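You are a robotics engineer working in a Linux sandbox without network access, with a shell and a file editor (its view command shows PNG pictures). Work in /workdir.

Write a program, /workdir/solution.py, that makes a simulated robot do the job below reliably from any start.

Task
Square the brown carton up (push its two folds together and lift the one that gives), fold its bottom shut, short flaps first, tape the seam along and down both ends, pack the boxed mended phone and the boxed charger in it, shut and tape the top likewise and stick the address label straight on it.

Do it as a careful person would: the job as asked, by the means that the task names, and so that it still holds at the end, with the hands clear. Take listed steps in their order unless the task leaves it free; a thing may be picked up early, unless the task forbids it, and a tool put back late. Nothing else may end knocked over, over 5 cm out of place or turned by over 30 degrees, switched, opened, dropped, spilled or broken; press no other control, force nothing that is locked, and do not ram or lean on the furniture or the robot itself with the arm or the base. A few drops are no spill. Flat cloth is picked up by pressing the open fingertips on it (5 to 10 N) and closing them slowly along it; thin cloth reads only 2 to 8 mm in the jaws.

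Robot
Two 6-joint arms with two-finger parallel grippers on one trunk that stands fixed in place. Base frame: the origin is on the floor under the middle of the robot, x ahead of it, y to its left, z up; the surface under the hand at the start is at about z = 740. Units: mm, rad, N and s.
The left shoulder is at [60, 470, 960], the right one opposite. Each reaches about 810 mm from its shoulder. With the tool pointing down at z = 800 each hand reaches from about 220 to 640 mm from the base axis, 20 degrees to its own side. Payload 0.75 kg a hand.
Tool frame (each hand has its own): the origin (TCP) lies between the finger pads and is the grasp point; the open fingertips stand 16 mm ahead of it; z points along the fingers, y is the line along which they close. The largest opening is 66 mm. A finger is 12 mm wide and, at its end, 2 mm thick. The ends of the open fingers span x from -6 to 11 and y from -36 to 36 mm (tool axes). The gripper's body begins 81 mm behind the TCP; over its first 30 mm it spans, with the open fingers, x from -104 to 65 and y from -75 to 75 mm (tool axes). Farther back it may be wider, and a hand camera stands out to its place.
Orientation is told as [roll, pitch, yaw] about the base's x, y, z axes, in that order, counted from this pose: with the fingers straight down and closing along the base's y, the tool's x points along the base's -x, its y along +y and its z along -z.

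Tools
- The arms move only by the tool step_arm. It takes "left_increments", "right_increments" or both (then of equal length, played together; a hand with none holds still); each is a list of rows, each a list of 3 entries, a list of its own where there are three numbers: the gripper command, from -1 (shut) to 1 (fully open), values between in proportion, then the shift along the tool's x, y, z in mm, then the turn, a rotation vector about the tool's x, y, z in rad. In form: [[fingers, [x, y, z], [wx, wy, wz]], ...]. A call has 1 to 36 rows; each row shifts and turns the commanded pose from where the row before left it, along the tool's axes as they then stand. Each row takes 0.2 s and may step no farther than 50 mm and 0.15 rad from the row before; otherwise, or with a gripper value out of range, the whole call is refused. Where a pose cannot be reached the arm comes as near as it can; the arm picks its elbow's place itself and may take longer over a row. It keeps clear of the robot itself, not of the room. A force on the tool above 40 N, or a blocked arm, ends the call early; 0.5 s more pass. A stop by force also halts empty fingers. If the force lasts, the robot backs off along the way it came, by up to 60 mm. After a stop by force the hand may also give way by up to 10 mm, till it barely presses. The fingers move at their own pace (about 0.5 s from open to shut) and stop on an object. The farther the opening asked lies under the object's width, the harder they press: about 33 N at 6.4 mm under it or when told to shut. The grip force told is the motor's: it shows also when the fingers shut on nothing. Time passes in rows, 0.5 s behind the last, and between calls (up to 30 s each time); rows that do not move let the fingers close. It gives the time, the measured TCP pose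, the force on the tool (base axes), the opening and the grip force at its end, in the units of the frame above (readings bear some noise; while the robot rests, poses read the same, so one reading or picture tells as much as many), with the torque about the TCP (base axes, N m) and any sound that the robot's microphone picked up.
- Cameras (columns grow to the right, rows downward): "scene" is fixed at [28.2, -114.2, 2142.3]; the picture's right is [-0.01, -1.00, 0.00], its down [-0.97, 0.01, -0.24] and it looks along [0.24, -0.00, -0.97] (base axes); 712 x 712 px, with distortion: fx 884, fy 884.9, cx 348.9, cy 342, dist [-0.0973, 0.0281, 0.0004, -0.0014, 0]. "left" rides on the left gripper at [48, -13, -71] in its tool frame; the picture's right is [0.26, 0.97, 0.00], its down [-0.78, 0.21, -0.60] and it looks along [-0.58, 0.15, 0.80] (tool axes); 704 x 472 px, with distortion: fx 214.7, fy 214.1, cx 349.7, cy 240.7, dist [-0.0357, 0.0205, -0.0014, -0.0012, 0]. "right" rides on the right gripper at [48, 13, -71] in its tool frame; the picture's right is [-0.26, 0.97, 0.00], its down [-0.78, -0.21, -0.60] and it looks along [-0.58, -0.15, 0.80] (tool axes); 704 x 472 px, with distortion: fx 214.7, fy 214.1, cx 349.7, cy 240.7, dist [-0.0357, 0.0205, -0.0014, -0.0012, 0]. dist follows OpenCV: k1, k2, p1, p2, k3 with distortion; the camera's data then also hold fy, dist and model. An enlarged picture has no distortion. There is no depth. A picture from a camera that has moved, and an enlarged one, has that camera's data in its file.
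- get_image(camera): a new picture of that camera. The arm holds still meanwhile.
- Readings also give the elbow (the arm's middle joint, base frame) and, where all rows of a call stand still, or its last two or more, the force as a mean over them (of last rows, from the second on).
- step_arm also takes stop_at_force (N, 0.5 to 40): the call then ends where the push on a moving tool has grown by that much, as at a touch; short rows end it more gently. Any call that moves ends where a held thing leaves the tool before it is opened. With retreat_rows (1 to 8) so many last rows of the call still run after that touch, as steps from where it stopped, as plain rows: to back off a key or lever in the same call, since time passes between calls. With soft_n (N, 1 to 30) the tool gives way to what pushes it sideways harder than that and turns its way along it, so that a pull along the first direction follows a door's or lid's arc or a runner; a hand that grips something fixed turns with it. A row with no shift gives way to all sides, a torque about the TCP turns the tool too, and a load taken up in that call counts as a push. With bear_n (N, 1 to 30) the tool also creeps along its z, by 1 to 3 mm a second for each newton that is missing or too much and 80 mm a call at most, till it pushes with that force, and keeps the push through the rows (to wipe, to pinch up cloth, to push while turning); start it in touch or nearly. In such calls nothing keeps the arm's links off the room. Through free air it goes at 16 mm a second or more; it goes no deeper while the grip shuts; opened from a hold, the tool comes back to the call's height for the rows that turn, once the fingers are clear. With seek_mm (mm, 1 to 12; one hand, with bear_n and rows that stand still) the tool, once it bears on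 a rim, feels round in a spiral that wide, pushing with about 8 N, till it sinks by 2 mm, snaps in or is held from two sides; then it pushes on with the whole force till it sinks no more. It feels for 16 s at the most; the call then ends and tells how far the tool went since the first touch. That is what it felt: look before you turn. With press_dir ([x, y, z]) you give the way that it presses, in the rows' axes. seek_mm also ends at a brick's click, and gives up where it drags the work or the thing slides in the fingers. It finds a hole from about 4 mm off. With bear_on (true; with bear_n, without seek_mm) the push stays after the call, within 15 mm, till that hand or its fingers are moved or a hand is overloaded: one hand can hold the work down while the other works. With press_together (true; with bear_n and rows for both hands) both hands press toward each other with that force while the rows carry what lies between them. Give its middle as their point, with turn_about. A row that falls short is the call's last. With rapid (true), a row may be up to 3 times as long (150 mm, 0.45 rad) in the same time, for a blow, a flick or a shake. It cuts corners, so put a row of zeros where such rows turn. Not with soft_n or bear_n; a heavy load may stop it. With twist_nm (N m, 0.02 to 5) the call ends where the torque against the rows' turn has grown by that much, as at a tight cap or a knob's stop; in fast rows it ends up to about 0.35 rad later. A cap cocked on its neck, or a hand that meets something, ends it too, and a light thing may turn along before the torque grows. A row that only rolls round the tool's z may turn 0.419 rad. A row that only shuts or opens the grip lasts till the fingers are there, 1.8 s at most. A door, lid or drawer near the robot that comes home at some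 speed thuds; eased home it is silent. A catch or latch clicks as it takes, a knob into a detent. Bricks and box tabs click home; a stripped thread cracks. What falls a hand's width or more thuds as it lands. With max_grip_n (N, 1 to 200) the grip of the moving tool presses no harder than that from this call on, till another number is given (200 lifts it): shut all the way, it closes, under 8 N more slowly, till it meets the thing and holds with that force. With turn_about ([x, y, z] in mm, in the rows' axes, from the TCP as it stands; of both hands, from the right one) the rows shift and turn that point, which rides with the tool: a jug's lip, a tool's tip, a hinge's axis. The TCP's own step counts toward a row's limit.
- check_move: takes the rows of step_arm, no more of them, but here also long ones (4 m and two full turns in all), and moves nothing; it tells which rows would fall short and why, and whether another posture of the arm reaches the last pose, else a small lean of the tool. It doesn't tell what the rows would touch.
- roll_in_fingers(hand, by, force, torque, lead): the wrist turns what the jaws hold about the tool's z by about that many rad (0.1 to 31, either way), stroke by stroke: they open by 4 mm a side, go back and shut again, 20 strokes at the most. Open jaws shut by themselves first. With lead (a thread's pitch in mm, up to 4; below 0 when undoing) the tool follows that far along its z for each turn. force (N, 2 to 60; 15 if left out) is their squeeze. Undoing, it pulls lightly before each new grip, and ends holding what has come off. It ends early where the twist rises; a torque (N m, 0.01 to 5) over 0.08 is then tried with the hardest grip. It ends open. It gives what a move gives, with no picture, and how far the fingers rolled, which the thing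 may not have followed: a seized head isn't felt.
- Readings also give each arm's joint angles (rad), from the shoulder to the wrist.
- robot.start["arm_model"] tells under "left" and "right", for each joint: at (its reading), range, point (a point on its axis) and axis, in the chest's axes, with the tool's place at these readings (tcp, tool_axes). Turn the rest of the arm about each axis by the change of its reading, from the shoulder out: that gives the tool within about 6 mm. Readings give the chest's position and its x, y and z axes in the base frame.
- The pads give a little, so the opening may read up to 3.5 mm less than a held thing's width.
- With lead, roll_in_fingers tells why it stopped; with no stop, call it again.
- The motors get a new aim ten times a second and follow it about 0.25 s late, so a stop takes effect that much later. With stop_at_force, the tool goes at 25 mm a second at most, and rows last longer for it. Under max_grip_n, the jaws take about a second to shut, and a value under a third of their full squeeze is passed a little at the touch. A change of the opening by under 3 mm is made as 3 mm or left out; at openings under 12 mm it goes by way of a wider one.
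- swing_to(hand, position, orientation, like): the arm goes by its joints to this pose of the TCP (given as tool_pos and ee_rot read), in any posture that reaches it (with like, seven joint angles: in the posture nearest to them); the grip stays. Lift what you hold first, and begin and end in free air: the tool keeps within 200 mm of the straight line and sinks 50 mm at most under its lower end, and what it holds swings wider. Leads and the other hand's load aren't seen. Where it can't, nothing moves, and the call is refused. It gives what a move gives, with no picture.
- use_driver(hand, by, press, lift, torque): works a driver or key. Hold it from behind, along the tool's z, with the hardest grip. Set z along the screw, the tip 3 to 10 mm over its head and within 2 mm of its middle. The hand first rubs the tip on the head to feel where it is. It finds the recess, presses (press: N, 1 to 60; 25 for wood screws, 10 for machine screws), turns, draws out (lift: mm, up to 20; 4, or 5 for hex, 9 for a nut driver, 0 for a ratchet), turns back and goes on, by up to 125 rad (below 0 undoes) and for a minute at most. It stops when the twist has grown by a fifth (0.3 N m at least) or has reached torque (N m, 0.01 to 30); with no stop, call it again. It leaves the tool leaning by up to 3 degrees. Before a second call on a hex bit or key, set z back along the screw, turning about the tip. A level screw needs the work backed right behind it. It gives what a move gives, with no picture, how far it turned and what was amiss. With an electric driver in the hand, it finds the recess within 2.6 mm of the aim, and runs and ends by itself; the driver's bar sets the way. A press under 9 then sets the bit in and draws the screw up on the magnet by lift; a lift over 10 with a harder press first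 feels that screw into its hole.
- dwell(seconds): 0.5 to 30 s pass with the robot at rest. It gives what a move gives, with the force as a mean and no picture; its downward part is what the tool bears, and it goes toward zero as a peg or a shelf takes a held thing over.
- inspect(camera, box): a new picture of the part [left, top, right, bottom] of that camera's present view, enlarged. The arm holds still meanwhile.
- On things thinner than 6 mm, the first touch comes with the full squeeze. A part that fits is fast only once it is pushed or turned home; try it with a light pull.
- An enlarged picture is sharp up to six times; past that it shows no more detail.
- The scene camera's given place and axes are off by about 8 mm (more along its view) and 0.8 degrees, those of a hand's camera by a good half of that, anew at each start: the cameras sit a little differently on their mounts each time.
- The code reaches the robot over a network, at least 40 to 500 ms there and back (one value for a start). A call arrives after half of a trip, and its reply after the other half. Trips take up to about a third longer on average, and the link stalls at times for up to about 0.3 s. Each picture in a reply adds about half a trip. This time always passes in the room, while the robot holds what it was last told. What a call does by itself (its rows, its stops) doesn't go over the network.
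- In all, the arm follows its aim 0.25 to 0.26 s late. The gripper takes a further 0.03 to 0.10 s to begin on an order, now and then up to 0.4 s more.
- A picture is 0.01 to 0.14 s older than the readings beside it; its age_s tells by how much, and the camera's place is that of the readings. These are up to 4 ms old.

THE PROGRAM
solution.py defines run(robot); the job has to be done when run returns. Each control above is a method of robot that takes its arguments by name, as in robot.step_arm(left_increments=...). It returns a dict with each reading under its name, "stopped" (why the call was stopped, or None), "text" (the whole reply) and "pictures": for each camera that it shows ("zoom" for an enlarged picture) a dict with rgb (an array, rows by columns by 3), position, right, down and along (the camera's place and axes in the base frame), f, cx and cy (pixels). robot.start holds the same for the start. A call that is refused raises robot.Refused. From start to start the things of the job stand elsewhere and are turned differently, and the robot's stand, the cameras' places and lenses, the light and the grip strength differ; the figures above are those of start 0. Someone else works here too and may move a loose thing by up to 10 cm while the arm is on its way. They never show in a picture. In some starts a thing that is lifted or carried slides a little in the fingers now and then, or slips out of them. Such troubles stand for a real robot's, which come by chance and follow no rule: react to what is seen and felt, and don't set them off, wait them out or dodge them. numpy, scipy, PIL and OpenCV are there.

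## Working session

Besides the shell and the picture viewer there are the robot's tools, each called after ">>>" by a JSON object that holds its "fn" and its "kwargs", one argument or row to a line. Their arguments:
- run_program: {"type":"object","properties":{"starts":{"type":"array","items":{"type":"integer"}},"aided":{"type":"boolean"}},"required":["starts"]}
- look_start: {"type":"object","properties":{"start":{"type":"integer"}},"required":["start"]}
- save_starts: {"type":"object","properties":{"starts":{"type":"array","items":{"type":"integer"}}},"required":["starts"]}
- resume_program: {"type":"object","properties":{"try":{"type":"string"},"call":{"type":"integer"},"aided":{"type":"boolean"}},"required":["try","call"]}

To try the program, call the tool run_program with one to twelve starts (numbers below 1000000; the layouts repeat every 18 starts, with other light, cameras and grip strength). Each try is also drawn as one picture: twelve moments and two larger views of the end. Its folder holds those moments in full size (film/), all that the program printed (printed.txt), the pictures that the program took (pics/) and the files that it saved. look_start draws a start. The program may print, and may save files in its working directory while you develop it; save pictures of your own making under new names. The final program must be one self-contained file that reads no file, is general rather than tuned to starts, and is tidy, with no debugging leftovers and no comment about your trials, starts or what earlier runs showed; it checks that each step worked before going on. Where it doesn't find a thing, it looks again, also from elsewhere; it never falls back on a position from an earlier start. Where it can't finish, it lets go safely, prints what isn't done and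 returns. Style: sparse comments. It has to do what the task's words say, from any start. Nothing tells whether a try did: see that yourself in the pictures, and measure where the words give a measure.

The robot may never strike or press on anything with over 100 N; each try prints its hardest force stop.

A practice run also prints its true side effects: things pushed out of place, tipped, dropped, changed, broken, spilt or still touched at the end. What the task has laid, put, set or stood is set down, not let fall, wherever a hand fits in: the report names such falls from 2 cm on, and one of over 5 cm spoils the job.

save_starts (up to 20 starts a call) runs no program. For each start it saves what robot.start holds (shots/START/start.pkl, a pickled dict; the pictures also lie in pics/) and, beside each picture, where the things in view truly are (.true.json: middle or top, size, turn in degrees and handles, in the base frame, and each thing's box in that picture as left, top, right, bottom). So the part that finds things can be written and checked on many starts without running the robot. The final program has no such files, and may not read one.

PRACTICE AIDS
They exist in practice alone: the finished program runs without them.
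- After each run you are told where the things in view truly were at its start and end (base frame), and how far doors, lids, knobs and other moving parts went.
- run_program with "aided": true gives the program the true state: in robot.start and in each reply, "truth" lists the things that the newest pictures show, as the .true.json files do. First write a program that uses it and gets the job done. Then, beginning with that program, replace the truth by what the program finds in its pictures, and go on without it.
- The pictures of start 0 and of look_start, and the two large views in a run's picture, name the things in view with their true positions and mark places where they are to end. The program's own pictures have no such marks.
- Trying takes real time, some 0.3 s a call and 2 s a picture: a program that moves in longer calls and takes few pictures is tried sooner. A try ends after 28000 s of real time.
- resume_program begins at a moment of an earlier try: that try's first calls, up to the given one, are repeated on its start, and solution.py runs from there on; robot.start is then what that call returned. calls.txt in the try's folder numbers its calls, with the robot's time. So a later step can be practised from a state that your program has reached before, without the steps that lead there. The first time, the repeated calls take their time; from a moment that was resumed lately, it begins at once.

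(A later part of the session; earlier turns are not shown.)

>>> {"fn": "run_program", "kwargs": {
  "starts": [0,3,5,8,17,6,10],
  "aided": true
}}

```text
start 0: the program ran to its end; ended at 1166 s after 621 calls; force stops 0; side effects: none; picture: runs/087_start0/film.png
truly, at the start (base frame, mm): brown carton middle [395.0, -110.0, 742.0], turned -108.0 degrees; boxed mended phone middle [271.0, 123.0, 765.0], turned -80.0 degrees; brown carton inside top [352.0, -96.0, 818.0], turned -108.0 degrees; boxed charger middle [446.0, 204.0, 755.0], turned -162.0 degrees; address label middle [582.0, 137.0, 815.0], turned -88.0 degrees; brown carton front bottom flap middle [310.0, -82.0, 742.0], turned to 0.0 degrees (shut 90.0, open 0.0); brown carton left bottom flap middle [325.0, -50.0, 748.0], turned to 0.0 degrees (shut 90.0, open 0.0); brown carton back bottom flap middle [264.0, -225.0, 751.0], turned to 0.0 degrees (shut 90.0, open 0.0); brown carton left wall middle [406.0, -77.0, 748.0], turned to 2.0 degrees (shut 90.0, open 0.0); brown carton back wall middle [348.0, -253.0, 751.0], turned to 178.0 degrees (shut 90.0, open 0.0); brown carton left top flap middle [486.0, -103.0, 748.0], turned to 0.0 degrees (shut 90.0, open 0.0); brown carton front top flap middle [479.0, -138.0, 742.0], turned to 0.0 degrees (shut 90.0, open 0.0); brown carton back top flap middle [433.0, -280.0, 751.0], turned to 0.0 degrees (shut 90.0, open 0.0); label feeder middle [608.0, 138.0, 777.0], turned -88.0 degrees; grey caddy middle [391.0, 440.0, 764.0], turned -90.0 degrees; red tape gun middle [394.0, -471.0, 769.0], turned 10.0 degrees
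truly, at the end (base frame, mm): brown carton middle [378.0, -227.0, 792.0], turned -178.0 degrees; boxed mended phone middle [388.0, -153.0, 770.0], turned -88.0 degrees; brown carton inside top [375.0, -151.0, 748.0], turned -178.0 degrees; boxed charger middle [332.0, -153.0, 762.0], turned 93.0 degrees; address label middle [368.0, -125.0, 845.0], turned -87.0 degrees; orange press pad middle [315.0, -654.0, 767.0], turned -90.0 degrees; press pad rest middle [315.0, -654.0, 752.0], turned -90.0 degrees; bare display middle [308.0, -758.0, 766.0], turned -90.0 degrees; cracked black glass middle [324.0, -758.0, 768.0], turned -90.0 degrees; red tape gun middle [392.0, -468.0, 769.0], turned 11.0 degrees
truly, parts that move: brown carton front bottom flap turns from 90 (shut) to 0 (open) degrees: 0 at the start, -1.8 to 90.4 on the way, 90 at the end; brown carton left bottom flap turns from 90 (shut) to 0 (open) degrees: 0 at the start, 0 to 155.4 on the way, 89.7 at the end; brown carton back bottom flap turns from 90 (shut) to 0 (open) degrees: 0 at the start, 0 to 90.4 on the way, 90 at the end; brown carton left wall turns from 90 (shut) to 0 (open) degrees: 2 at the start, 2 to 135 on the way, 87.4 at the end; brown carton back wall turns from 90 (shut) to 0 (open) degrees: 178 at the start, 45 to 178 on the way, 92.6 at the end; brown carton left top flap turns from 90 (shut) to 0 (open) degrees: 0 at the start, 0 to 153.6 on the way, 93.2 at the end; brown carton front top flap turns from 90 (shut) to 0 (open) degrees: 0 at the start, -42.2 to 90.4 on the way, 90.2 at the end; brown carton back top flap turns from 90 (shut) to 0 (open) degrees: 0 at the start, -41.1 to 90.4 on the way, 90.4 at the end
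label [-3 26 2] skew 1.0 0
calls 621 cpu 73

start 3: the program ran to its end; ended at 1327 s after 650 calls; force stops 0; side effects: none; picture: runs/087_start3/film.png
truly, at the start (base frame, mm): brown carton middle [480.0, -30.0, 742.0], turned -90.0 degrees; boxed mended phone middle [381.0, 276.0, 765.0], turned -71.0 degrees; brown carton inside top [435.0, -30.0, 818.0], turned -90.0 degrees; boxed charger middle [496.0, 266.0, 755.0], turned 115.0 degrees; address label middle [615.0, 205.0, 815.0], turned -90.0 degrees; brown carton front bottom flap middle [391.0, -30.0, 742.0], turned to 0.0 degrees (shut 90.0, open 0.0); brown carton left bottom flap middle [395.0, 5.0, 748.0], turned to 0.0 degrees (shut 90.0, open 0.0); brown carton back bottom flap middle [391.0, -180.0, 751.0], turned to 0.0 degrees (shut 90.0, open 0.0); brown carton left wall middle [480.0, 5.0, 748.0], turned to 2.0 degrees (shut 90.0, open 0.0); brown carton back wall middle [480.0, -180.0, 751.0], turned to 178.0 degrees (shut 90.0, open 0.0); brown carton left top flap middle [565.0, 5.0, 748.0], turned to 0.0 degrees (shut 90.0, open 0.0); brown carton front top flap middle [569.0, -30.0, 742.0], turned to 0.0 degrees (shut 90.0, open 0.0); brown carton back top flap middle [569.0, -180.0, 751.0], turned to 0.0 degrees (shut 90.0, open 0.0); label feeder middle [641.0, 205.0, 777.0], turned -90.0 degrees; grey caddy middle [491.0, 490.0, 764.0], turned -90.0 degrees
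truly, at the end (base frame, mm): brown carton middle [396.0, -234.0, 792.0], turned 180.0 degrees; boxed mended phone middle [410.0, -157.0, 770.0], turned -89.0 degrees; boxed charger middle [354.0, -159.0, 762.0], turned 90.0 degrees; address label middle [391.0, -131.0, 845.0], turned -90.0 degrees; orange press pad middle [415.0, -604.0, 767.0], turned -90.0 degrees; press pad rest middle [415.0, -604.0, 752.0], turned -90.0 degrees; bare display middle [408.0, -708.0, 766.0], turned -90.0 degrees; cracked black glass middle [424.0, -708.0, 768.0], turned -90.0 degrees
truly, parts that move: brown carton front bottom flap turns from 90 (shut) to 0 (open) degrees: 0 at the start, -0.9 to 90.5 on the way, 90 at the end; brown carton left bottom flap turns from 90 (shut) to 0 (open) degrees: 0 at the start, 0 to 155.7 on the way, 89.7 at the end; brown carton back bottom flap turns from 90 (shut) to 0 (open) degrees: 0 at the start, 0 to 90.4 on the way, 90 at the end; brown carton left wall turns from 90 (shut) to 0 (open) degrees: 2 at the start, 2 to 132.7 on the way, 88 at the end; brown carton back wall turns from 90 (shut) to 0 (open) degrees: 178 at the start, 47.3 to 178 on the way, 92 at the end; brown carton left top flap turns from 90 (shut) to 0 (open) degrees: 0 at the start, 0 to 154 on the way, 93.4 at the end; brown carton front top flap turns from 90 (shut) to 0 (open) degrees: 0 at the start, -41.3 to 90.5 on the way, 90.3 at the end; brown carton back top flap turns from 90 (shut) to 0 (open) degrees: 0 at the start, -38.6 to 90.4 on the way, 90.4 at the end
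  @297 step 7 Trying again: stopped in row 4 (right hand): the held thing left the tool; the commanded pose is now the measured one
  @408 step 13 Trying again: the phone may have been moved
label [-2 26 2] skew -0.0 0
calls 650 cpu 89

start 5: the program ran to its end; ended at 1263 s after 673 calls; force stops 0; side effects: none; picture: runs/087_start5/film.png
truly, at the start (base frame, mm): brown carton middle [355.0, -84.0, 742.0], turned -102.0 degrees; boxed mended phone middle [306.0, 251.0, 765.0], turned 176.0 degrees; brown carton inside top [311.0, -75.0, 818.0], turned -102.0 degrees; boxed charger middle [292.0, 110.0, 755.0], turned -80.0 degrees; address label middle [512.0, 115.0, 815.0], turned -79.0 degrees; label feeder middle [537.0, 120.0, 777.0], turned -79.0 degrees; brown carton left wall middle [362.0, -50.0, 748.0], turned to 2.0 degrees (shut 90.0, open 0.0); brown carton back wall middle [324.0, -231.0, 751.0], turned to 178.0 degrees (shut 90.0, open 0.0); brown carton front bottom flap middle [268.0, -66.0, 742.0], turned to 0.0 degrees (shut 90.0, open 0.0); brown carton left bottom flap middle [279.0, -32.0, 748.0], turned to 0.0 degrees (shut 90.0, open 0.0); brown carton back bottom flap middle [237.0, -212.0, 751.0], turned to 0.0 degrees (shut 90.0, open 0.0); brown carton left top flap middle [445.0, -68.0, 748.0], turned to 0.0 degrees (shut 90.0, open 0.0); brown carton front top flap middle [442.0, -103.0, 742.0], turned to 0.0 degrees (shut 90.0, open 0.0); brown carton back top flap middle [411.0, -249.0, 751.0], turned to 0.0 degrees (shut 90.0, open 0.0); grey caddy middle [391.0, 440.0, 764.0], turned -90.0 degrees; red tape gun middle [394.0, -471.0, 769.0], turned 10.0 degrees
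truly, at the end (base frame, mm): brown carton middle [393.0, -232.0, 792.0], turned -177.0 degrees; boxed mended phone middle [402.0, -155.0, 770.0], turned 92.0 degrees; boxed charger middle [345.0, -159.0, 762.0], turned -86.0 degrees; address label middle [384.0, -130.0, 845.0], turned -87.0 degrees; orange press pad middle [315.0, -654.0, 767.0], turned -90.0 degrees; press pad rest middle [315.0, -654.0, 752.0], turned -90.0 degrees; red dust blower middle [450.0, 605.0, 800.0], turned -90.0 degrees; bare display middle [308.0, -758.0, 766.0], turned -90.0 degrees; cracked black glass middle [324.0, -758.0, 768.0], turned -90.0 degrees; red tape gun middle [391.0, -470.0, 769.0], turned 10.0 degrees
truly, parts that move: brown carton left wall turns from 90 (shut) to 0 (open) degrees: 2 at the start, 2 to 135 on the way, 88.2 at the end; brown carton back wall turns from 90 (shut) to 0 (open) degrees: 178 at the start, 45 to 178 on the way, 91.8 at the end; brown carton front bottom flap turns from 90 (shut) to 0 (open) degrees: 0 at the start, -1 to 90.5 on the way, 90 at the end; brown carton left bottom flap turns from 90 (shut) to 0 (open) degrees: 0 at the start, 0 to 154.9 on the way, 89.7 at the end; brown carton back bottom flap turns from 90 (shut) to 0 (open) degrees: 0 at the start, 0 to 90.4 on the way, 90 at the end; brown carton left top flap turns from 90 (shut) to 0 (open) degrees: 0 at the start, 0 to 153.6 on the way, 93.1 at the end; brown carton front top flap turns from 90 (shut) to 0 (open) degrees: 0 at the start, -41.7 to 90.5 on the way, 90.3 at the end; brown carton back top flap turns from 90 (shut) to 0 (open) degrees: 0 at the start, -39.5 to 90.5 on the way, 90.5 at the end
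  @217 step 7 Trying again: stopped in row 15 (right hand): the held thing left the tool; the commanded pose is now the measured one
label [-1 26 2] skew 0.0 0
calls 673 cpu 84

start 8: the program ran to its end; ended at 558 s after 227 calls; force stops 0; side effects: none; picture: runs/087_start8/film.png
truly, at the start (base frame, mm): brown carton middle [353.0, -244.0, 742.0], turned -78.0 degrees; boxed mended phone middle [374.0, 82.0, 765.0], turned -164.0 degrees; brown carton inside top [310.0, -253.0, 818.0], turned -78.0 degrees; boxed charger middle [289.0, -34.0, 755.0], turned -26.0 degrees; address label middle [536.0, 42.0, 815.0], turned -95.0 degrees; brown carton back wall middle [384.0, -390.0, 751.0], turned to 178.0 degrees (shut 90.0, open 0.0); brown carton back top flap middle [471.0, -372.0, 751.0], turned to 0.0 degrees (shut 90.0, open 0.0); brown carton back bottom flap middle [297.0, -409.0, 751.0], turned to 0.0 degrees (shut 90.0, open 0.0); red tape gun middle [394.0, -571.0, 769.0], turned 10.0 degrees; brown carton front top flap middle [440.0, -225.0, 742.0], turned to 0.0 degrees (shut 90.0, open 0.0); brown carton left wall middle [346.0, -209.0, 748.0], turned to 2.0 degrees (shut 90.0, open 0.0); brown carton left top flap middle [429.0, -192.0, 748.0], turned to 0.0 degrees (shut 90.0, open 0.0); brown carton front bottom flap middle [266.0, -262.0, 742.0], turned to 0.0 degrees (shut 90.0, open 0.0); brown carton left bottom flap middle [263.0, -227.0, 748.0], turned to 0.0 degrees (shut 90.0, open 0.0); label feeder middle [562.0, 40.0, 777.0], turned -95.0 degrees; leaflet middle [746.0, -313.0, 873.0], turned -98.0 degrees
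truly, at the end (base frame, mm): brown carton middle [357.0, -133.0, 742.0], turned -86.0 degrees; boxed mended phone middle [405.0, 168.0, 765.0], turned 150.0 degrees; brown carton inside top [312.0, -136.0, 818.0], turned -86.0 degrees; boxed charger middle [274.0, 168.0, 755.0], turned 30.0 degrees; address label middle [536.0, 42.0, 815.0], turned -95.0 degrees; red tape gun middle [394.0, -571.0, 769.0], turned 10.0 degrees; red dust blower middle [450.0, 505.0, 800.0], turned -90.0 degrees; orange press pad middle [315.0, -754.0, 767.0], turned -90.0 degrees; press pad rest middle [315.0, -754.0, 752.0], turned -90.0 degrees; brown carton back bottom flap middle [277.0, -257.0, 838.0], turned to 0.0 degrees (shut 90.0, open 0.0); brown carton right bottom flap middle [284.0, -309.0, 788.0], turned to -0.0 degrees (shut 90.0, open 0.0)
truly, parts that move: brown carton back wall turns from 90 (shut) to 0 (open) degrees: 178 at the start, 91 to 178 on the way, 141.8 at the end; brown carton back top flap turns from 90 (shut) to 0 (open) degrees: 0 at the start, 0 to 0 on the way, 0 at the end; brown carton back bottom flap turns from 90 (shut) to 0 (open) degrees: 0 at the start, 0 to 0 on the way, 0 at the end; brown carton front top flap turns from 90 (shut) to 0 (open) degrees: 0 at the start, 0 to 0 on the way, 0 at the end; brown carton left wall turns from 90 (shut) to 0 (open) degrees: 2 at the start, 2 to 89 on the way, 38.2 at the end; brown carton left top flap turns from 90 (shut) to 0 (open) degrees: 0 at the start, 0 to 0 on the way, 0 at the end; brown carton front bottom flap turns from 90 (shut) to 0 (open) degrees: 0 at the start, 0 to 0.2 on the way, 0.2 at the end; brown carton left bottom flap turns from 90 (shut) to 0 (open) degrees: 0 at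 the start, 0 to 0 on the way, 0 at the end
  @75 step 1 Trying again: the charger may have been moved
  @143 step 2 Trying again: the carton is not square
  @171 step 2 Trying again: the carton is not square
  @199 step 2 Trying again: the carton is not square
  @227 step 2 Giving up: the carton is not square
NOT DONE from 2 square the carton up
calls 227 cpu 59

start 17: the program ran to its end; ended at 1440 s after 646 calls; force stops 0; side effects: none; picture: runs/087_start17/film.png
truly, at the start (base frame, mm): brown carton middle [435.0, -138.0, 742.0], turned -92.0 degrees; boxed mended phone middle [252.0, 91.0, 765.0], turned -98.0 degrees; brown carton inside top [390.0, -136.0, 818.0], turned -92.0 degrees; boxed charger middle [347.0, 77.0, 755.0], turned 167.0 degrees; address label middle [523.0, 110.0, 815.0], turned -62.0 degrees; brown carton back wall middle [430.0, -288.0, 751.0], turned to 178.0 degrees (shut 90.0, open 0.0); brown carton back bottom flap middle [341.0, -285.0, 751.0], turned to 0.0 degrees (shut 90.0, open 0.0); brown carton back top flap middle [518.0, -291.0, 751.0], turned to 0.0 degrees (shut 90.0, open 0.0); brown carton front bottom flap middle [346.0, -135.0, 742.0], turned to 0.0 degrees (shut 90.0, open 0.0); brown carton left wall middle [436.0, -103.0, 748.0], turned to 2.0 degrees (shut 90.0, open 0.0); brown carton left bottom flap middle [351.0, -100.0, 748.0], turned to 0.0 degrees (shut 90.0, open 0.0); brown carton front top flap middle [523.0, -141.0, 742.0], turned to 0.0 degrees (shut 90.0, open 0.0); brown carton left top flap middle [521.0, -106.0, 748.0], turned to 0.0 degrees (shut 90.0, open 0.0); label feeder middle [546.0, 122.0, 777.0], turned -62.0 degrees; red tape gun middle [394.0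, -521.0, 769.0], turned 10.0 degrees; leaflet middle [716.0, -282.0, 873.0], turned -97.0 degrees
truly, at the end (base frame, mm): brown carton middle [394.0, -230.0, 792.0], turned -177.0 degrees; boxed mended phone middle [404.0, -152.0, 770.0], turned -87.0 degrees; boxed charger middle [347.0, -155.0, 762.0], turned 94.0 degrees; address label middle [378.0, -127.0, 845.0], turned -86.0 degrees; orange press pad middle [315.0, -704.0, 767.0], turned -90.0 degrees; red dust blower middle [450.0, 555.0, 800.0], turned -90.0 degrees; press pad rest middle [315.0, -704.0, 752.0], turned -90.0 degrees; red tape gun middle [392.0, -522.0, 769.0], turned 11.0 degrees
truly, parts that move: brown carton back wall turns from 90 (shut) to 0 (open) degrees: 178 at the start, 45 to 178 on the way, 92.5 at the end; brown carton back bottom flap turns from 90 (shut) to 0 (open) degrees: 0 at the start, 0 to 90.4 on the way, 90 at the end; brown carton back top flap turns from 90 (shut) to 0 (open) degrees: 0 at the start, -38.5 to 90.4 on the way, 90.4 at the end; brown carton front bottom flap turns from 90 (shut) to 0 (open) degrees: 0 at the start, 0 to 90.4 on the way, 90 at the end; brown carton left wall turns from 90 (shut) to 0 (open) degrees: 2 at the start, 2 to 135 on the way, 87.5 at the end; brown carton left bottom flap turns from 90 (shut) to 0 (open) degrees: 0 at the start, 0 to 154.4 on the way, 89.7 at the end; brown carton front top flap turns from 90 (shut) to 0 (open) degrees: 0 at the start, -46 to 90.4 on the way, 90.2 at the end; brown carton left top flap turns from 90 (shut) to 0 (open) degrees: 0 at the start, 0 to 153.7 on the way, 93.2 at the end
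label [-7 27 2] skew 1.0 0
calls 646 cpu 71

start 6: the program ran to its end; ended at 174 s after 102 calls; force stops 0; side effects: none; picture: runs/087_start6/film.png
truly, at the start (base frame, mm): brown carton middle [404.0, -190.0, 742.0], turned -90.0 degrees; boxed mended phone middle [298.0, 17.0, 765.0], turned 150.0 degrees; brown carton inside top [359.0, -190.0, 818.0], turned -90.0 degrees; boxed charger middle [384.0, 160.0, 755.0], turned 1.0 degrees; address label middle [515.0, 55.0, 815.0], turned -90.0 degrees; brown carton back wall middle [405.0, -340.0, 751.0], turned to 178.0 degrees (shut 90.0, open 0.0); brown carton back bottom flap middle [316.0, -340.0, 751.0], turned to 0.0 degrees (shut 90.0, open 0.0); brown carton back top flap middle [494.0, -339.0, 751.0], turned to 0.0 degrees (shut 90.0, open 0.0); brown carton left wall middle [404.0, -155.0, 748.0], turned to 2.0 degrees (shut 90.0, open 0.0); brown carton front bottom flap middle [315.0, -190.0, 742.0], turned to 0.0 degrees (shut 90.0, open 0.0); brown carton left bottom flap middle [319.0, -155.0, 748.0], turned to 0.0 degrees (shut 90.0, open 0.0); brown carton front top flap middle [493.0, -189.0, 742.0], turned to 0.0 degrees (shut 90.0, open 0.0); brown carton left top flap middle [489.0, -154.0, 748.0], turned to 0.0 degrees (shut 90.0, open 0.0); label feeder middle [541.0, 55.0, 777.0], turned -90.0 degrees; red tape gun middle [394.0, -571.0, 769.0], turned 10.0 degrees; leaflet middle [769.0, -285.0, 873.0], turned -90.0 degrees
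truly, at the end (base frame, mm): brown carton middle [404.0, -190.0, 742.0], turned -90.0 degrees; boxed mended phone middle [202.0, 170.0, 762.0], turned 92.0 degrees; brown carton inside top [359.0, -190.0, 818.0], turned -90.0 degrees; boxed charger middle [384.0, 160.0, 755.0], turned 1.0 degrees; address label middle [515.0, 55.0, 815.0], turned -90.0 degrees; red tape gun middle [394.0, -571.0, 769.0], turned 10.0 degrees; red dust blower middle [450.0, 505.0, 800.0], turned -90.0 degrees; orange press pad middle [315.0, -754.0, 767.0], turned -90.0 degrees; press pad rest middle [315.0, -754.0, 752.0], turned -90.0 degrees; brown carton right bottom flap middle [321.0, -375.0, 744.0], turned to -0.0 degrees (shut 90.0, open 0.0)
truly, parts that move: brown carton back wall turns from 90 (shut) to 0 (open) degrees: 178 at the start, 178 to 178 on the way, 178 at the end; brown carton back bottom flap turns from 90 (shut) to 0 (open) degrees: 0 at the start, 0 to 0 on the way, 0 at the end; brown carton back top flap turns from 90 (shut) to 0 (open) degrees: 0 at the start, 0 to 0 on the way, 0 at the end; brown carton left wall turns from 90 (shut) to 0 (open) degrees: 2 at the start, 2 to 2 on the way, 2 at the end; brown carton front bottom flap turns from 90 (shut) to 0 (open) degrees: 0 at the start, 0 to 0 on the way, 0 at the end; brown carton left bottom flap turns from 90 (shut) to 0 (open) degrees: 0 at the start, 0 to 0 on the way, 0 at the end; brown carton front top flap turns from 90 (shut) to 0 (open) degrees: 0 at the start, 0 to 0 on the way, 0 at the end; brown carton left top flap turns from 90 (shut) to 0 (open) degrees: 0 at the start, 0 to 0 on the way, 0 at the end
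  @69 step 1 Trying again: the phone is not where it was put
  @75 step 1 Trying again: the phone was not gripped
  @88 step 1 Trying again: the phone was not gripped
  @99 step 1 Giving up: the phone was not gripped
NOT DONE from 1 make room
calls 102 cpu 27

start 10: the program ran to its end; ended at 1206 s after 637 calls; force stops 0; side effects: none; picture: runs/087_start10/film.png
truly, at the start (base frame, mm): brown carton middle [277.0, -137.0, 742.0], turned -93.0 degrees; boxed mended phone middle [286.0, 149.0, 765.0], turned 159.0 degrees; brown carton inside top [232.0, -135.0, 818.0], turned -93.0 degrees; boxed charger middle [272.0, 44.0, 755.0], turned -8.0 degrees; address label middle [485.0, 119.0, 815.0], turned -108.0 degrees; label feeder middle [510.0, 111.0, 777.0], turned -108.0 degrees; brown carton left top flap middle [364.0, -106.0, 748.0], turned to 0.0 degrees (shut 90.0, open 0.0); brown carton left wall middle [279.0, -102.0, 748.0], turned to 2.0 degrees (shut 90.0, open 0.0); brown carton front top flap middle [366.0, -141.0, 742.0], turned to 0.0 degrees (shut 90.0, open 0.0); brown carton left bottom flap middle [194.0, -98.0, 748.0], turned to 0.0 degrees (shut 90.0, open 0.0); brown carton back top flap middle [359.0, -291.0, 751.0], turned to 0.0 degrees (shut 90.0, open 0.0); brown carton back wall middle [270.0, -287.0, 751.0], turned to 178.0 degrees (shut 90.0, open 0.0); brown carton front bottom flap middle [188.0, -133.0, 742.0], turned to 0.0 degrees (shut 90.0, open 0.0); brown carton back bottom flap middle [181.0, -283.0, 751.0], turned to 0.0 degrees (shut 90.0, open 0.0); leaflet middle [619.0, -195.0, 873.0], turned -89.0 degrees; grey caddy middle [341.0, 390.0, 764.0], turned -90.0 degrees
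truly, at the end (base frame, mm): brown carton middle [373.0, -208.0, 792.0], turned -175.0 degrees; boxed mended phone middle [381.0, -129.0, 771.0], turned 93.0 degrees; brown carton inside top [366.0, -131.0, 748.0], turned -175.0 degrees; boxed charger middle [326.0, -135.0, 762.0], turned -85.0 degrees; address label middle [358.0, -108.0, 848.0], turned -84.0 degrees; red dust blower middle [400.0, 555.0, 800.0], turned -90.0 degrees; orange press pad middle [265.0, -704.0, 767.0], turned -90.0 degrees; red tape gun middle [336.0, -519.0, 769.0], turned 10.0 degrees; press pad rest middle [265.0, -704.0, 752.0], turned -90.0 degrees; blue spray bottle middle [480.0, 550.0, 799.0], turned -90.0 degrees; cracked black glass middle [274.0, -808.0, 768.0], turned -90.0 degrees; bare display middle [258.0, -808.0, 766.0], turned -90.0 degrees
truly, parts that move: brown carton left top flap turns from 90 (shut) to 0 (open) degrees: 0 at the start, 0 to 153.3 on the way, 93 at the end; brown carton left wall turns from 90 (shut) to 0 (open) degrees: 2 at the start, 2 to 135 on the way, 87.5 at the end; brown carton front top flap turns from 90 (shut) to 0 (open) degrees: 0 at the start, -48.2 to 90.4 on the way, 90.2 at the end; brown carton left bottom flap turns from 90 (shut) to 0 (open) degrees: 0 at the start, 0 to 154.9 on the way, 89.7 at the end; brown carton back top flap turns from 90 (shut) to 0 (open) degrees: 0 at the start, -41 to 90.4 on the way, 90.4 at the end; brown carton back wall turns from 90 (shut) to 0 (open) degrees: 178 at the start, 45 to 178 on the way, 92.5 at the end; brown carton front bottom flap turns from 90 (shut) to 0 (open) degrees: 0 at the start, -0.8 to 90.4 on the way, 90 at the end; brown carton back bottom flap turns from 90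 (shut) to 0 (open) degrees: 0 at the start, -0.3 to 90.4 on the way, 90 at the end
label [-3 24 6] skew 1.0 7
calls 637 cpu 70
```

```bash
cd /workdir && sed -n '1,200p' runs/087_start6/log.txt | cut -c1-200 | awk '$1>=40'
```

```text
50 SEE survey L(401,-191,-90) th2.1 charger [383 159 755] sc0.77 err[-1 -1 0 -0] phone [296 16 765] sc0.81 err[-2 -1 0 -0] [389 -571 769] 9 n1 t0 sc0.63 true[394 -571 769] 10 tilt0 [513 54 815] -0 sc0
50 DONE L(401,-191,-90) th2.1
50 ==== STEP 1 make room
51 SEE item phone [296 16 765] sc0.81 err[-2 -1 0 -0] 0.0s
52 step 27 t90 l[304 14 859] e[2 1 -1] F[-3 6 0] Ty0.04 g66.0  
54 SEE confirm phone[51] 0.0s
55 step 6 t94 l[303 13 789] e[0 -0 -0] F[1 -1 2] Ty0.05 g66.0  
56 step 1 t95 l[303 13 788] e[1 -0 -1] F[0 1 6] Ty0.23 g44.5  
57 step 3 t96 l[301 14 816] e[-1 1 -4] F[-1 1 -6] Ty-0.05 g44.5  
58 step 5 t98 l[313 32 974] e[-2 0 -5] F[0 0 -6] Ty-0.06 g44.5  
59 step 7 t100 l[260 191 834] e[2 1 -0] F[3 -5 -4] Ty0.03 g44.5  
61 SEE held_item [-0 0 -3] [-0 1 -0] sc0.77 0.3s
62 step 7 t104 l[262 182 800] e[5 -8 13] F[-4 5 26] Ty0.12 g45.0  
63 step 1 t105 l[258 189 786] e[-0 -0 -1] F[0 -2 4] Ty0.06 g66.0  
64 step 3 t106 l[261 189 858] e[3 -0 1] F[-0 1 -4] Ty-0.02 g65.8  
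65 step 17 t110 l[226 574 1142] e[0 3 -1] F[1 -0 -3] Ty-0.15 g65.8  
69 SEE item phone [224 181 762] sc0.70 err[-1 1 0 -0] 0.7s
69 FAILED the phone is not where it was put clear_away:1882<step:2493
70 SEE item phone [224 181 762] sc0.70 err[-1 1 0 -0] 0.0s
71 step 18 t118 l[229 173 855] e[-1 -3 1] F[1 -1 2] Ty0.08 g65.8  
73 SEE confirm phone[50] 0.0s
74 step 6 t121 l[229 177 806] e[-1 1 22] F[0 -1 3] Ty0.13 g65.8  
75 step 1 t123 l[230 177 805] e[0 2 21] F[1 -1 3] Ty0.07 g0.0  
75 FAILED the phone was not gripped pick:1839<clear_away:1879<step:2493
76 step 8 t126 l[231 174 885] e[1 -1 21] F[-0 0 -4] Ty-0.08 g0.0  
77 step 18 t130 l[229 570 1170] e[3 -1 28] F[1 0 -4] Ty-0.13 g0.0  
81 SEE item phone [201 170 762] sc0.72 err[-1 0 0 -1] 0.6s
82 step 1 t134 l[227 572 1139] e[1 0 -3] F[0 0 0] Ty0.03 g66.0  
83 step 21 t139 l[205 163 854] e[1 -1 0] F[1 -0 2] Ty0.05 g66.0  
86 SEE confirm phone[31 68] 0.1s
87 step 6 t142 l[204 164 849] e[-0 -0 65] F[1 -1 2] Ty0.09 g66.0  
88 step 1 t144 l[204 164 848] e[-0 1 64] F[-0 2 0] Ty-0.03 g0.0  
88 FAILED the phone was not gripped pick:1839<clear_away:1879<step:2493
89 step 8 t146 l[205 161 927] e[1 -2 63] F[1 -1 -4] Ty-0.12 g0.0  
90 step 21 t152 l[227 571 1212] e[1 -0 69] F[1 -0 -3] Ty-0.13 g0.0  
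92 SEE item phone [201 170 762] sc0.73 err[-1 0 0 -1] 0.0s
93 step 1 t155 l[227 572 1140] e[0 1 -3] F[0 1 -0] Ty0.05 g65.5  
94 step 21 t160 l[203 163 855] e[-1 -0 1] F[-0 -0 3] Ty0.13 g65.5  
97 SEE confirm phone[31 62] 0.1s
98 step 6 t162 l[204 163 849] e[-1 -0 65] F[1 -0 3] Ty0.10 g65.5  
99 step 1 t165 l[204 164 848] e[-0 1 64] F[1 -1 2] Ty0.02 g0.0  
99 FAILED the phone was not gripped pick:1839<clear_away:1879<step:2493
100 step 8 t167 l[207 161 929] e[2 -3 65] F[-1 -0 -3] Ty-0.07 g0.0  
101 step 21 t172 l[229 570 1209] e[3 -1 66] F[2 0 -3] Ty-0.11 g0.0  
```

View /workdir/runs/087_start6/film.png

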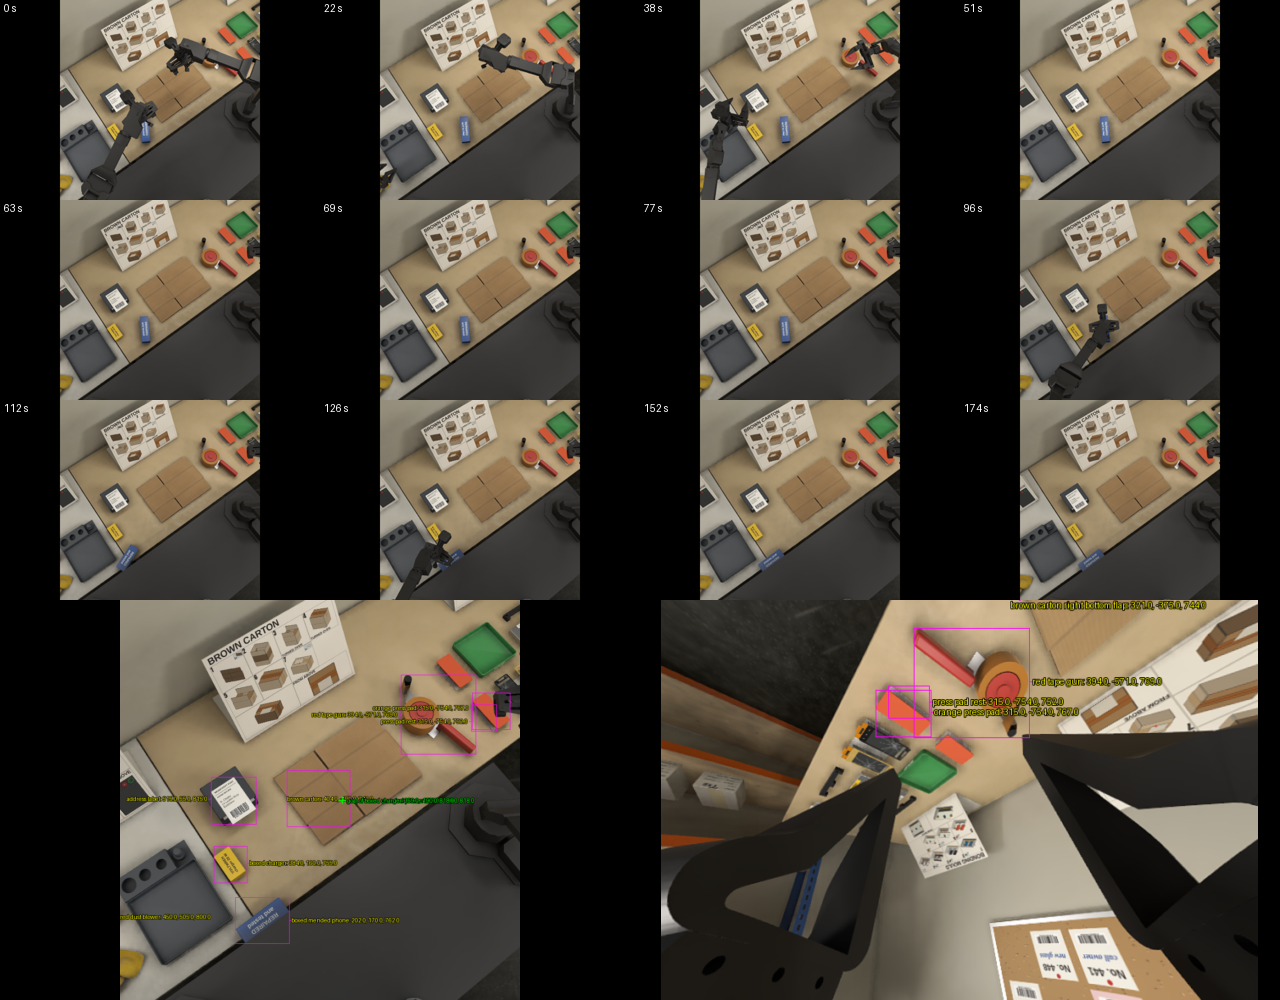

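```bash
cd /workdir && cut -c1-200 runs/087_start8/log.txt | awk '$1>=100 && $1<=172'
```

```text
100 step 35 t162 l[327 -158 807] e[-2 -3 1] F[-5 8 3] Ty0.09 g0.0  
102 step 1 t164 r[221 -573 1134] e[-1 1 -2] F[-1 1 -2] Ty-0.11 g0.0  
103 step 12 t167 r[385 -415 815] e[-0 -1 1] F[0 0 2] Ty0.12 g0.0  
105 SEE confirm carton[70] 0.1s
106 step 5 t170 l[327 -154 758] e[-3 2 -3] F[-2 4 6] Ty0.09 g0.0 r[382 -414 765] e[-3 -0 -4] F[1 -1 2] Ty0.14 g0.0  
107 step 16 t174 l[337 -40 757] e[-4 -0 -3] F[2 -7 2] Ty-0.04 g0.0 r[341 -306 764] e[-5 -2 -4] F[-2 -1 1] Ty0.12 g0.0  
108 step 6 t176 l[342 -38 806] e[1 1 0] F[3 -3 -5] Ty0.13 g0.0 r[345 -303 812] e[-0 -0 -2] F[-0 -0 -5] Ty-0.15 g0.0  
109 step 26 t182 l[227 564 1141] e[0 0 2] F[3 2 3] Ty-0.14 g0.0  
111 step 14 t186 r[222 -575 1138] e[-1 -1 2] F[1 -2 -3] Ty-0.10 g0.0  
113 SEE carton L(350,-137,-86) th-0.6 sc0.77 err[-3 -1 0] true th2.0 0.6s
114 step 27 t194 l[340 -9 824] e[-0 0 -0] F[-4 6 1] Ty0.08 g0.0  
116 step 1 t196 r[222 -573 1135] e[-0 0 -1] F[0 0 3] Ty0.12 g65.9  
117 step 12 t199 r[368 -381 826] e[-1 -0 0] F[0 0 2] Ty0.09 g65.9  
119 SEE confirm carton[73] 0.1s
120 step 8 t202 l[340 -11 762] e[-0 -1 -0] F[-4 5 3] Ty0.11 g0.0 r[350 -198 775] e[-5 -2 -1] F[-2 -1 2] Ty0.10 g65.9  
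121 step 5 t204 l[341 -12 752] e[0 -2 3] F[-3 4 8] Ty0.20 g0.0 r[351 -197 771] e[-3 -1 8] F[-8 -9 25] Ty0.35 g65.9  
122 step 1 t205 l[340 -10 773] e[-1 -0 -1] F[3 -6 -3] Ty-0.08 g0.0 r[354 -195 787] e[-1 1 -1] F[-1 -1 -4] Ty-0.10 g65.9  
123 step 7 t207 l[341 -11 773] e[-0 -1 -1] F[-0 -1 3] Ty0.10 g0.0 r[367 -381 785] e[-1 0 -1] F[5 1 -4] Ty-0.12 g65.9  
124 step 6 t209 l[341 -15 754] e[0 1 0] F[-4 9 3] Ty-0.07 g0.0 r[368 -370 764] e[1 1 -1] F[-5 -2 3] Ty0.12 g65.9  
125 step 5 t210 l[344 -20 754] e[2 10 0] F[-11 28 14] Ty0.02 g0.0 r[370 -367 764] e[4 -15 -2] F[-5 -21 7] Ty0.17 g66.2  
126 step 32 t218 l[344 -14 752] e[3 2 0] F[0 4 6] Ty-0.05 g0.0 r[358 -224 912] e[2 -2 0] F[-5 -5 -1] Ty-0.11 g65.9  
127 step 13 t221 r[356 -214 912] e[0 0 1] F[-5 -5 -1] Ty-0.03 g65.9  
128 step 9 t223 l[332 122 923] e[1 -1 2] F[4 -4 -2] Ty-0.10 g0.0  
129 step 6 t225 r[353 -183 908] e[-1 -0 0] F[-4 -6 -1] Ty-0.12 g65.9  
130 step 16 t229 r[351 -157 903] e[-0 -1 1] F[-4 -7 -1] Ty-0.01 g12.9  
131 step 12 t232 r[354 -166 902] e[2 -0 -0] F[6 5 -2] Ty0.08 g12.9  
132 step 19 t236 r[348 -93 871] e[1 0 1] F[-4 -4 -1] Ty0.15 g12.9  
133 dwel 0 t262 l[330 125 926] e[-1 1 4] F[1 -1 -2] Ty-0.03 g0.0 r[349 -90 870] e[3 3 1] F[-1 -1 1] Ty-0.02 g12.9  
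134 step 16 t266 r[353 -166 910] e[1 -1 0] F[6 5 -2] Ty-0.10 g12.9  
135 step 9 t269 r[356 -198 929] e[2 -1 -0] F[-0 -0 -5] Ty-0.09 g12.9  
136 step 2 t270 r[357 -199 990] e[3 -2 1] F[1 1 -4] Ty-0.08 g12.9  
137 step 16 t274 l[230 563 1142] e[2 -1 1] F[1 -1 -3] Ty-0.13 g0.0  
139 step 15 t278 r[224 -574 1134] e[2 -1 1] F[2 -1 4] Ty-0.18 g12.9  
143 SEE carton L(352,-134,-86) th33.0 sc0.64 err[-4 2 -0] true th34.7 6.7s
143 FAILED the carton is not square square_up:2017<step:2493
144 SEE carton L(352,-134,-86) th32.9 sc0.65 err[-4 2 -0] true th34.7 0.5s
145 step 27 t293 l[343 -8 823] e[-0 -2 -1] F[-3 5 2] Ty0.06 g0.0  
147 step 1 t295 r[222 -574 1131] e[0 -1 -2] F[2 0 1] Ty0.01 g65.9  
148 step 11 t298 r[367 -354 909] e[1 0 2] F[0 -0 2] Ty0.12 g65.9  
150 SEE confirm carton[63] 0.1s
151 step 2 t300 l[343 -7 774] e[-1 -1 0] F[1 -1 2] Ty0.10 g0.0 r[365 -354 866] e[-1 0 -1] F[1 -0 2] Ty0.11 g65.9  
152 step 6 t302 l[344 -12 754] e[-0 1 0] F[-4 6 2] Ty-0.07 g0.0 r[366 -345 846] e[0 -0 -1] F[-5 -2 0] Ty0.16 g65.9  
153 step 4 t304 l[345 -17 754] e[0 5 0] F[-10 21 12] Ty0.02 g0.0 r[366 -338 847] e[2 -6 -0] F[-5 -8 5] Ty0.17 g65.9  
154 step 20 t308 l[345 -12 752] e[1 1 1] F[-3 5 7] Ty-0.08 g0.0 r[359 -221 911] e[2 -2 -0] F[-4 -5 -0] Ty-0.09 g65.9  
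155 step 13 t312 r[359 -212 913] e[2 -1 2] F[-5 -5 2] Ty-0.07 g65.9  
156 step 9 t314 l[334 127 922] e[-0 -0 0] F[4 -4 -2] Ty-0.12 g0.0  
157 step 6 t316 r[354 -179 907] e[-1 1 -0] F[-4 -5 -0] Ty-0.11 g65.9  
158 step 16 t320 r[353 -156 903] e[-0 -2 1] F[-4 -5 -0] Ty0.00 g12.9  
159 step 12 t323 r[355 -163 902] e[2 -1 -0] F[5 5 -1] Ty0.09 g12.9  
160 step 19 t327 r[350 -91 870] e[2 -0 1] F[-4 -5 1] Ty0.14 g12.9  
161 dwel 0 t353 l[332 129 925] e[-2 2 4] F[1 -1 -0] Ty-0.01 g0.0 r[352 -88 870] e[3 3 0] F[-1 -1 0] Ty-0.01 g12.9  
162 step 16 t357 r[354 -163 909] e[0 -0 -0] F[5 4 -2] Ty-0.15 g12.9  
163 step 9 t359 r[357 -195 930] e[1 -1 0] F[0 0 -4] Ty-0.10 g12.9  
164 step 2 t360 r[359 -196 991] e[3 -2 2] F[0 0 -3] Ty-0.03 g12.9  
165 step 16 t364 l[226 563 1140] e[-2 -1 -1] F[0 -1 -4] Ty-0.16 g0.0  
167 step 15 t369 r[224 -575 1136] e[1 -1 3] F[3 -1 3] Ty-0.12 g12.9  
171 SEE carton L(351,-129,-86) th37.0 sc0.61 err[-4 2 0] true th38.7 6.2s
171 FAILED the carton is not square square_up:2017<step:2493
172 SEE carton L(351,-130,-86) th37.2 sc0.61 err[-4 1 0] true th38.7 0.5s
```

```bash
cd /workdir && ls runs/087_start6/pics | sed -n '1,200p' | tr '\n' ' '; echo; ls runs/087_start8/film; for r in 087_start0 087_start3 087_start5 087_start17 087_start10 084_start14 084_start15 084_start16 084_start12 084_start2 084_start4; do echo == $r; grep -A22 "STEP 2" runs/$r/log.txt >/dev/null; awk '/STEP 2/,/STEP 3/' runs/$r/log.txt | grep -B1 -A5 -E "^[0-9]+ step 3[0-9] .* r\[" | tail -6 | cut -c1-170; done
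```

```text
000_left.json 000_left.png 000_right.json 000_right.png 000_scene.json 000_scene.png 003_zoom.json 003_zoom.png 004_zoom.json 004_zoom.png 007_left.json 007_left.png 008_right.json 008_right.png 010_left.json 010_left.png 011_right.json 011_right.png 014_left.json 014_left.png 015_right.json 015_right.png 017_left.json 017_left.png 019_right.json 019_right.png 021_left.json 021_left.png 022_right.json 022_right.png 026_left.json 026_left.png 027_right.json 027_right.png 029_left.json 029_left.png 030_right.json 030_right.png 033_left.json 033_left.png 034_right.json 034_right.png 040_scene.json 040_scene.png 041_zoom.json 041_zoom.png 042_scene.json 042_scene.png 043_zoom.json 043_zoom.png 044_zoom.json 044_zoom.png 045_scene.json 045_scene.png 046_zoom.json 046_zoom.png 047_zoom.json 047_zoom.png 048_scene.json 048_scene.png 049_zoom.json 049_zoom.png 050_zoom.json 050_zoom.png 051_scene.json 051_scene.png 052_zoom.json 052_zoom.png 053_zoom.json 053_zoom.png 054_scene.json 054_scene.png 055_zoom.json 055_zoom.png 056_zoom.json 056_zoom.png 057_scene.json 057_scene.png 058_zoom.json 058_zoom.png 059_scene.json 059_scene.png 060_zoom.json 060_zoom.png 065_zoom.json 065_zoom.png 073_left.json 073_left.png 081_zoom.json 081_zoom.png 082_scene.json 082_scene.png 083_zoom.json 083_zoom.png 084_zoom.json 084_zoom.png 088_zoom.json 088_zoom.png 095_zoom.json 095_zoom.png 096_scene.json 096_scene.png 097_zoom.json 097_zoom.png 102_zoom.json 102_zoom.png 103_left.json 103_left.png 110_zoom.json 110_zoom.png 115_zoom.json 115_zoom.png 116_left.json 116_left.png 
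00_0s.png
01_30s.png
02_61s.png
03_66s.png
04_84s.png
05_123s.png
06_151s.png
07_221s.png
08_279s.png
09_370s.png
10_533s.png
11_558s.png
== 087_start0
100 step 31 t161 l[347 26 752] e[5 3 1] F[3 1 3] Ty-0.10 g0.0 r[344 -183 920] e[5 -0 8] F[-2 -5 12] Ty-0.01 g65.9  
101 step 13 t164 r[344 -174 923] e[5 1 11] F[-2 -4 14] Ty0.01 g65.5  
102 step 9 t167 l[341 163 920] e[-3 -0 -1] F[4 -3 -2] Ty-0.06 g0.0  
103 step 6 t169 r[344 -142 920] e[4 2 12] F[0 -3 13] Ty-0.10 g65.9  
104 step 16 t172 r[345 -116 915] e[5 2 13] F[1 -3 11] Ty-0.01 g13.3  
105 step 12 t175 r[344 -124 915] e[4 3 13] F[4 5 7] Ty0.07 g12.9  
== 087_start3
97 step 31 t173 l[404 56 752] e[3 2 1] F[2 0 3] Ty-0.12 g0.0 r[407 -155 914] e[3 -3 3] F[-5 -5 2] Ty-0.08 g65.9  
98 step 13 t177 r[407 -146 919] e[3 -1 7] F[-6 -6 6] Ty0.00 g65.6  
99 step 9 t179 l[399 193 922] e[1 -1 1] F[5 -2 -1] Ty-0.10 g0.0  
100 step 6 t181 r[406 -113 916] e[2 1 8] F[-4 -6 7] Ty-0.12 g65.6  
101 step 16 t185 r[405 -87 911] e[2 0 9] F[-5 -6 7] Ty-0.07 g12.7  
102 step 12 t188 r[405 -96 911] e[2 0 9] F[6 4 5] Ty0.09 g12.7  
== 087_start5
100 step 31 t163 l[360 26 752] e[4 3 1] F[3 1 3] Ty-0.16 g0.0 r[347 -184 917] e[4 -1 6] F[-2 -6 7] Ty-0.09 g66.1  
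101 step 13 t166 r[347 -175 920] e[4 0 9] F[-2 -6 9] Ty0.01 g65.2  
102 step 9 t168 l[365 162 921] e[0 -1 -1] F[5 -3 -2] Ty-0.08 g0.0  
103 step 6 t170 r[349 -141 917] e[4 3 10] F[-2 -4 8] Ty-0.16 g65.8  
104 step 16 t174 r[351 -116 912] e[4 2 10] F[-2 -5 10] Ty-0.07 g12.5  
105 step 12 t177 r[350 -124 913] e[4 3 11] F[5 5 6] Ty0.09 g12.2  
== 087_start17
123 step 31 t248 l[371 14 752] e[3 2 1] F[1 1 3] Ty-0.13 g0.0 r[376 -197 918] e[5 -2 6] F[-2 -5 7] Ty-0.09 g66.0  
124 step 13 t251 r[376 -187 921] e[5 -0 10] F[-3 -6 10] Ty0.02 g65.5  
125 step 9 t254 l[366 150 921] e[-0 -2 -0] F[4 -3 -1] Ty-0.10 g0.0  
126 step 6 t256 r[375 -154 918] e[5 2 11] F[-2 -4 9] Ty-0.12 g65.8  
127 step 16 t260 r[375 -129 913] e[5 1 11] F[-3 -4 9] Ty-0.07 g13.1  
128 step 12 t263 r[375 -136 913] e[5 2 11] F[6 4 7] Ty0.06 g13.0  
== 087_start10
118 step 31 t195 l[348 11 752] e[2 3 0] F[1 2 2] Ty-0.19 g0.0 r[360 -198 919] e[4 -1 8] F[-4 -5 10] Ty0.00 g65.9  
119 step 13 t198 r[360 -187 923] e[4 2 12] F[-4 -6 13] Ty0.05 g65.3  
120 step 9 t200 l[338 148 921] e[-2 -1 -0] F[4 -3 -3] Ty-0.08 g0.0  
121 step 6 t202 r[358 -153 919] e[4 5 12] F[-2 -3 11] Ty-0.05 g65.9  
122 step 16 t206 r[357 -129 915] e[4 4 13] F[-2 -3 11] Ty-0.05 g13.2  
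123 step 12 t209 r[357 -137 915] e[4 4 13] F[5 4 8] Ty0.12 g12.7  
== 084_start14
124 step 30 t256 l[333 103 752] e[3 4 0] F[2 2 3] Ty-0.12 g0.0 r[341 -108 921] e[5 -1 10] F[-1 -5 9] Ty-0.08 g65.7  
125 step 13 t260 r[341 -98 925] e[4 1 13] F[-3 -8 12] Ty0.05 g65.4  
126 step 9 t262 l[326 240 921] e[-1 1 -0] F[4 -2 -2] Ty-0.10 g0.0  
127 step 6 t264 r[338 -65 922] e[3 3 14] F[-2 -5 11] Ty-0.06 g65.7  
128 step 16 t269 r[338 -40 917] e[3 2 15] F[-2 -6 12] Ty-0.08 g12.9  
129 step 12 t272 r[338 -47 918] e[3 3 16] F[5 6 9] Ty0.08 g12.9  
== 084_start15
118 step 31 t226 l[407 5 752] e[3 2 0] F[0 2 3] Ty-0.15 g0.0 r[408 -205 914] e[4 -2 3] F[-2 -4 5] Ty-0.09 g65.9  
119 step 13 t229 r[408 -195 919] e[4 0 7] F[-3 -6 7] Ty0.00 g65.5  
120 step 9 t232 l[404 144 922] e[-0 1 1] F[4 -3 -2] Ty-0.12 g0.0  
121 step 6 t234 r[408 -163 916] e[4 1 8] F[-3 -5 8] Ty-0.06 g65.7  
122 step 16 t238 r[408 -136 910] e[4 3 8] F[-2 -5 7] Ty-0.04 g12.6  
123 step 12 t241 r[408 -144 910] e[4 3 8] F[5 4 6] Ty0.16 g12.4  
== 084_start16
124 step 31 t240 l[322 101 767] e[-2 -12 16] F[-5 -4 20] Ty-1.39 g0.0 r[338 -95 914] e[3 -1 3] F[-4 -7 3] Ty-0.10 g65.8  
125 step 13 t244 r[337 -84 923] e[3 3 11] F[-4 -6 10] Ty0.07 g65.0  
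126 step 9 t246 l[318 252 921] e[1 0 0] F[5 -1 -2] Ty-0.04 g0.0  
127 step 6 t248 r[334 -53 916] e[1 2 9] F[-3 -8 7] Ty-0.01 g65.2  
128 step 16 t252 r[332 -28 911] e[0 1 9] F[-3 -7 7] Ty-0.01 g12.3  
129 step 12 t256 r[333 -35 912] e[1 2 9] F[3 5 4] Ty0.10 g12.6  
== 084_start12
137 step 31 t227 l[367 1 752] e[3 2 0] F[2 0 2] Ty-0.19 g0.0 r[372 -210 914] e[3 -2 3] F[-4 -6 1] Ty-0.14 g65.8  
138 step 13 t230 r[372 -200 918] e[3 -0 6] F[-4 -6 7] Ty0.03 g65.1  
139 step 9 t233 l[360 137 920] e[-1 -1 -1] F[4 -3 -2] Ty-0.08 g0.0  
140 step 6 t235 r[371 -166 915] e[3 3 7] F[-2 -5 4] Ty-0.06 g65.5  
141 step 16 t238 r[370 -140 910] e[3 3 8] F[-2 -5 7] Ty-0.06 g13.3  
142 step 12 t241 r[370 -149 910] e[3 3 8] F[6 4 5] Ty0.18 g13.3  
== 084_start2
121 step 31 t213 l[335 119 752] e[3 4 0] F[1 5 6] Ty-0.13 g0.0 r[336 -92 917] e[4 -1 5] F[-3 -7 6] Ty0.04 g66.0  
122 step 13 t216 r[336 -84 920] e[3 -1 8] F[-4 -8 7] Ty0.06 g65.2  
123 step 9 t218 l[331 257 922] e[-1 1 1] F[4 -2 -2] Ty-0.10 g0.0  
124 step 6 t220 r[335 -51 917] e[3 1 10] F[-2 -7 7] Ty0.05 g65.5  
125 step 16 t224 r[335 -25 912] e[3 1 10] F[-3 -8 7] Ty0.05 g12.6  
126 step 12 t227 r[335 -31 912] e[3 4 10] F[5 6 5] Ty0.05 g12.4  
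== 084_start4
106 step 31 t186 l[379 21 752] e[3 3 1] F[2 0 2] Ty-0.20 g0.0 r[381 -191 914] e[3 -2 3] F[-3 -5 3] Ty-0.11 g65.9  
107 step 13 t189 r[381 -181 919] e[3 0 7] F[-4 -5 7] Ty0.04 g65.3  
108 step 9 t192 l[374 157 922] e[-0 -1 0] F[5 -3 -3] Ty-0.12 g0.0  
109 step 6 t194 r[380 -148 916] e[3 2 8] F[-2 -4 8] Ty-0.14 g65.6  
110 step 16 t197 r[380 -124 911] e[3 0 9] F[-2 -5 7] Ty-0.07 g13.2  
111 step 12 t200 r[380 -132 911] e[3 0 9] F[6 3 5] Ty0.11 g13.2  
```

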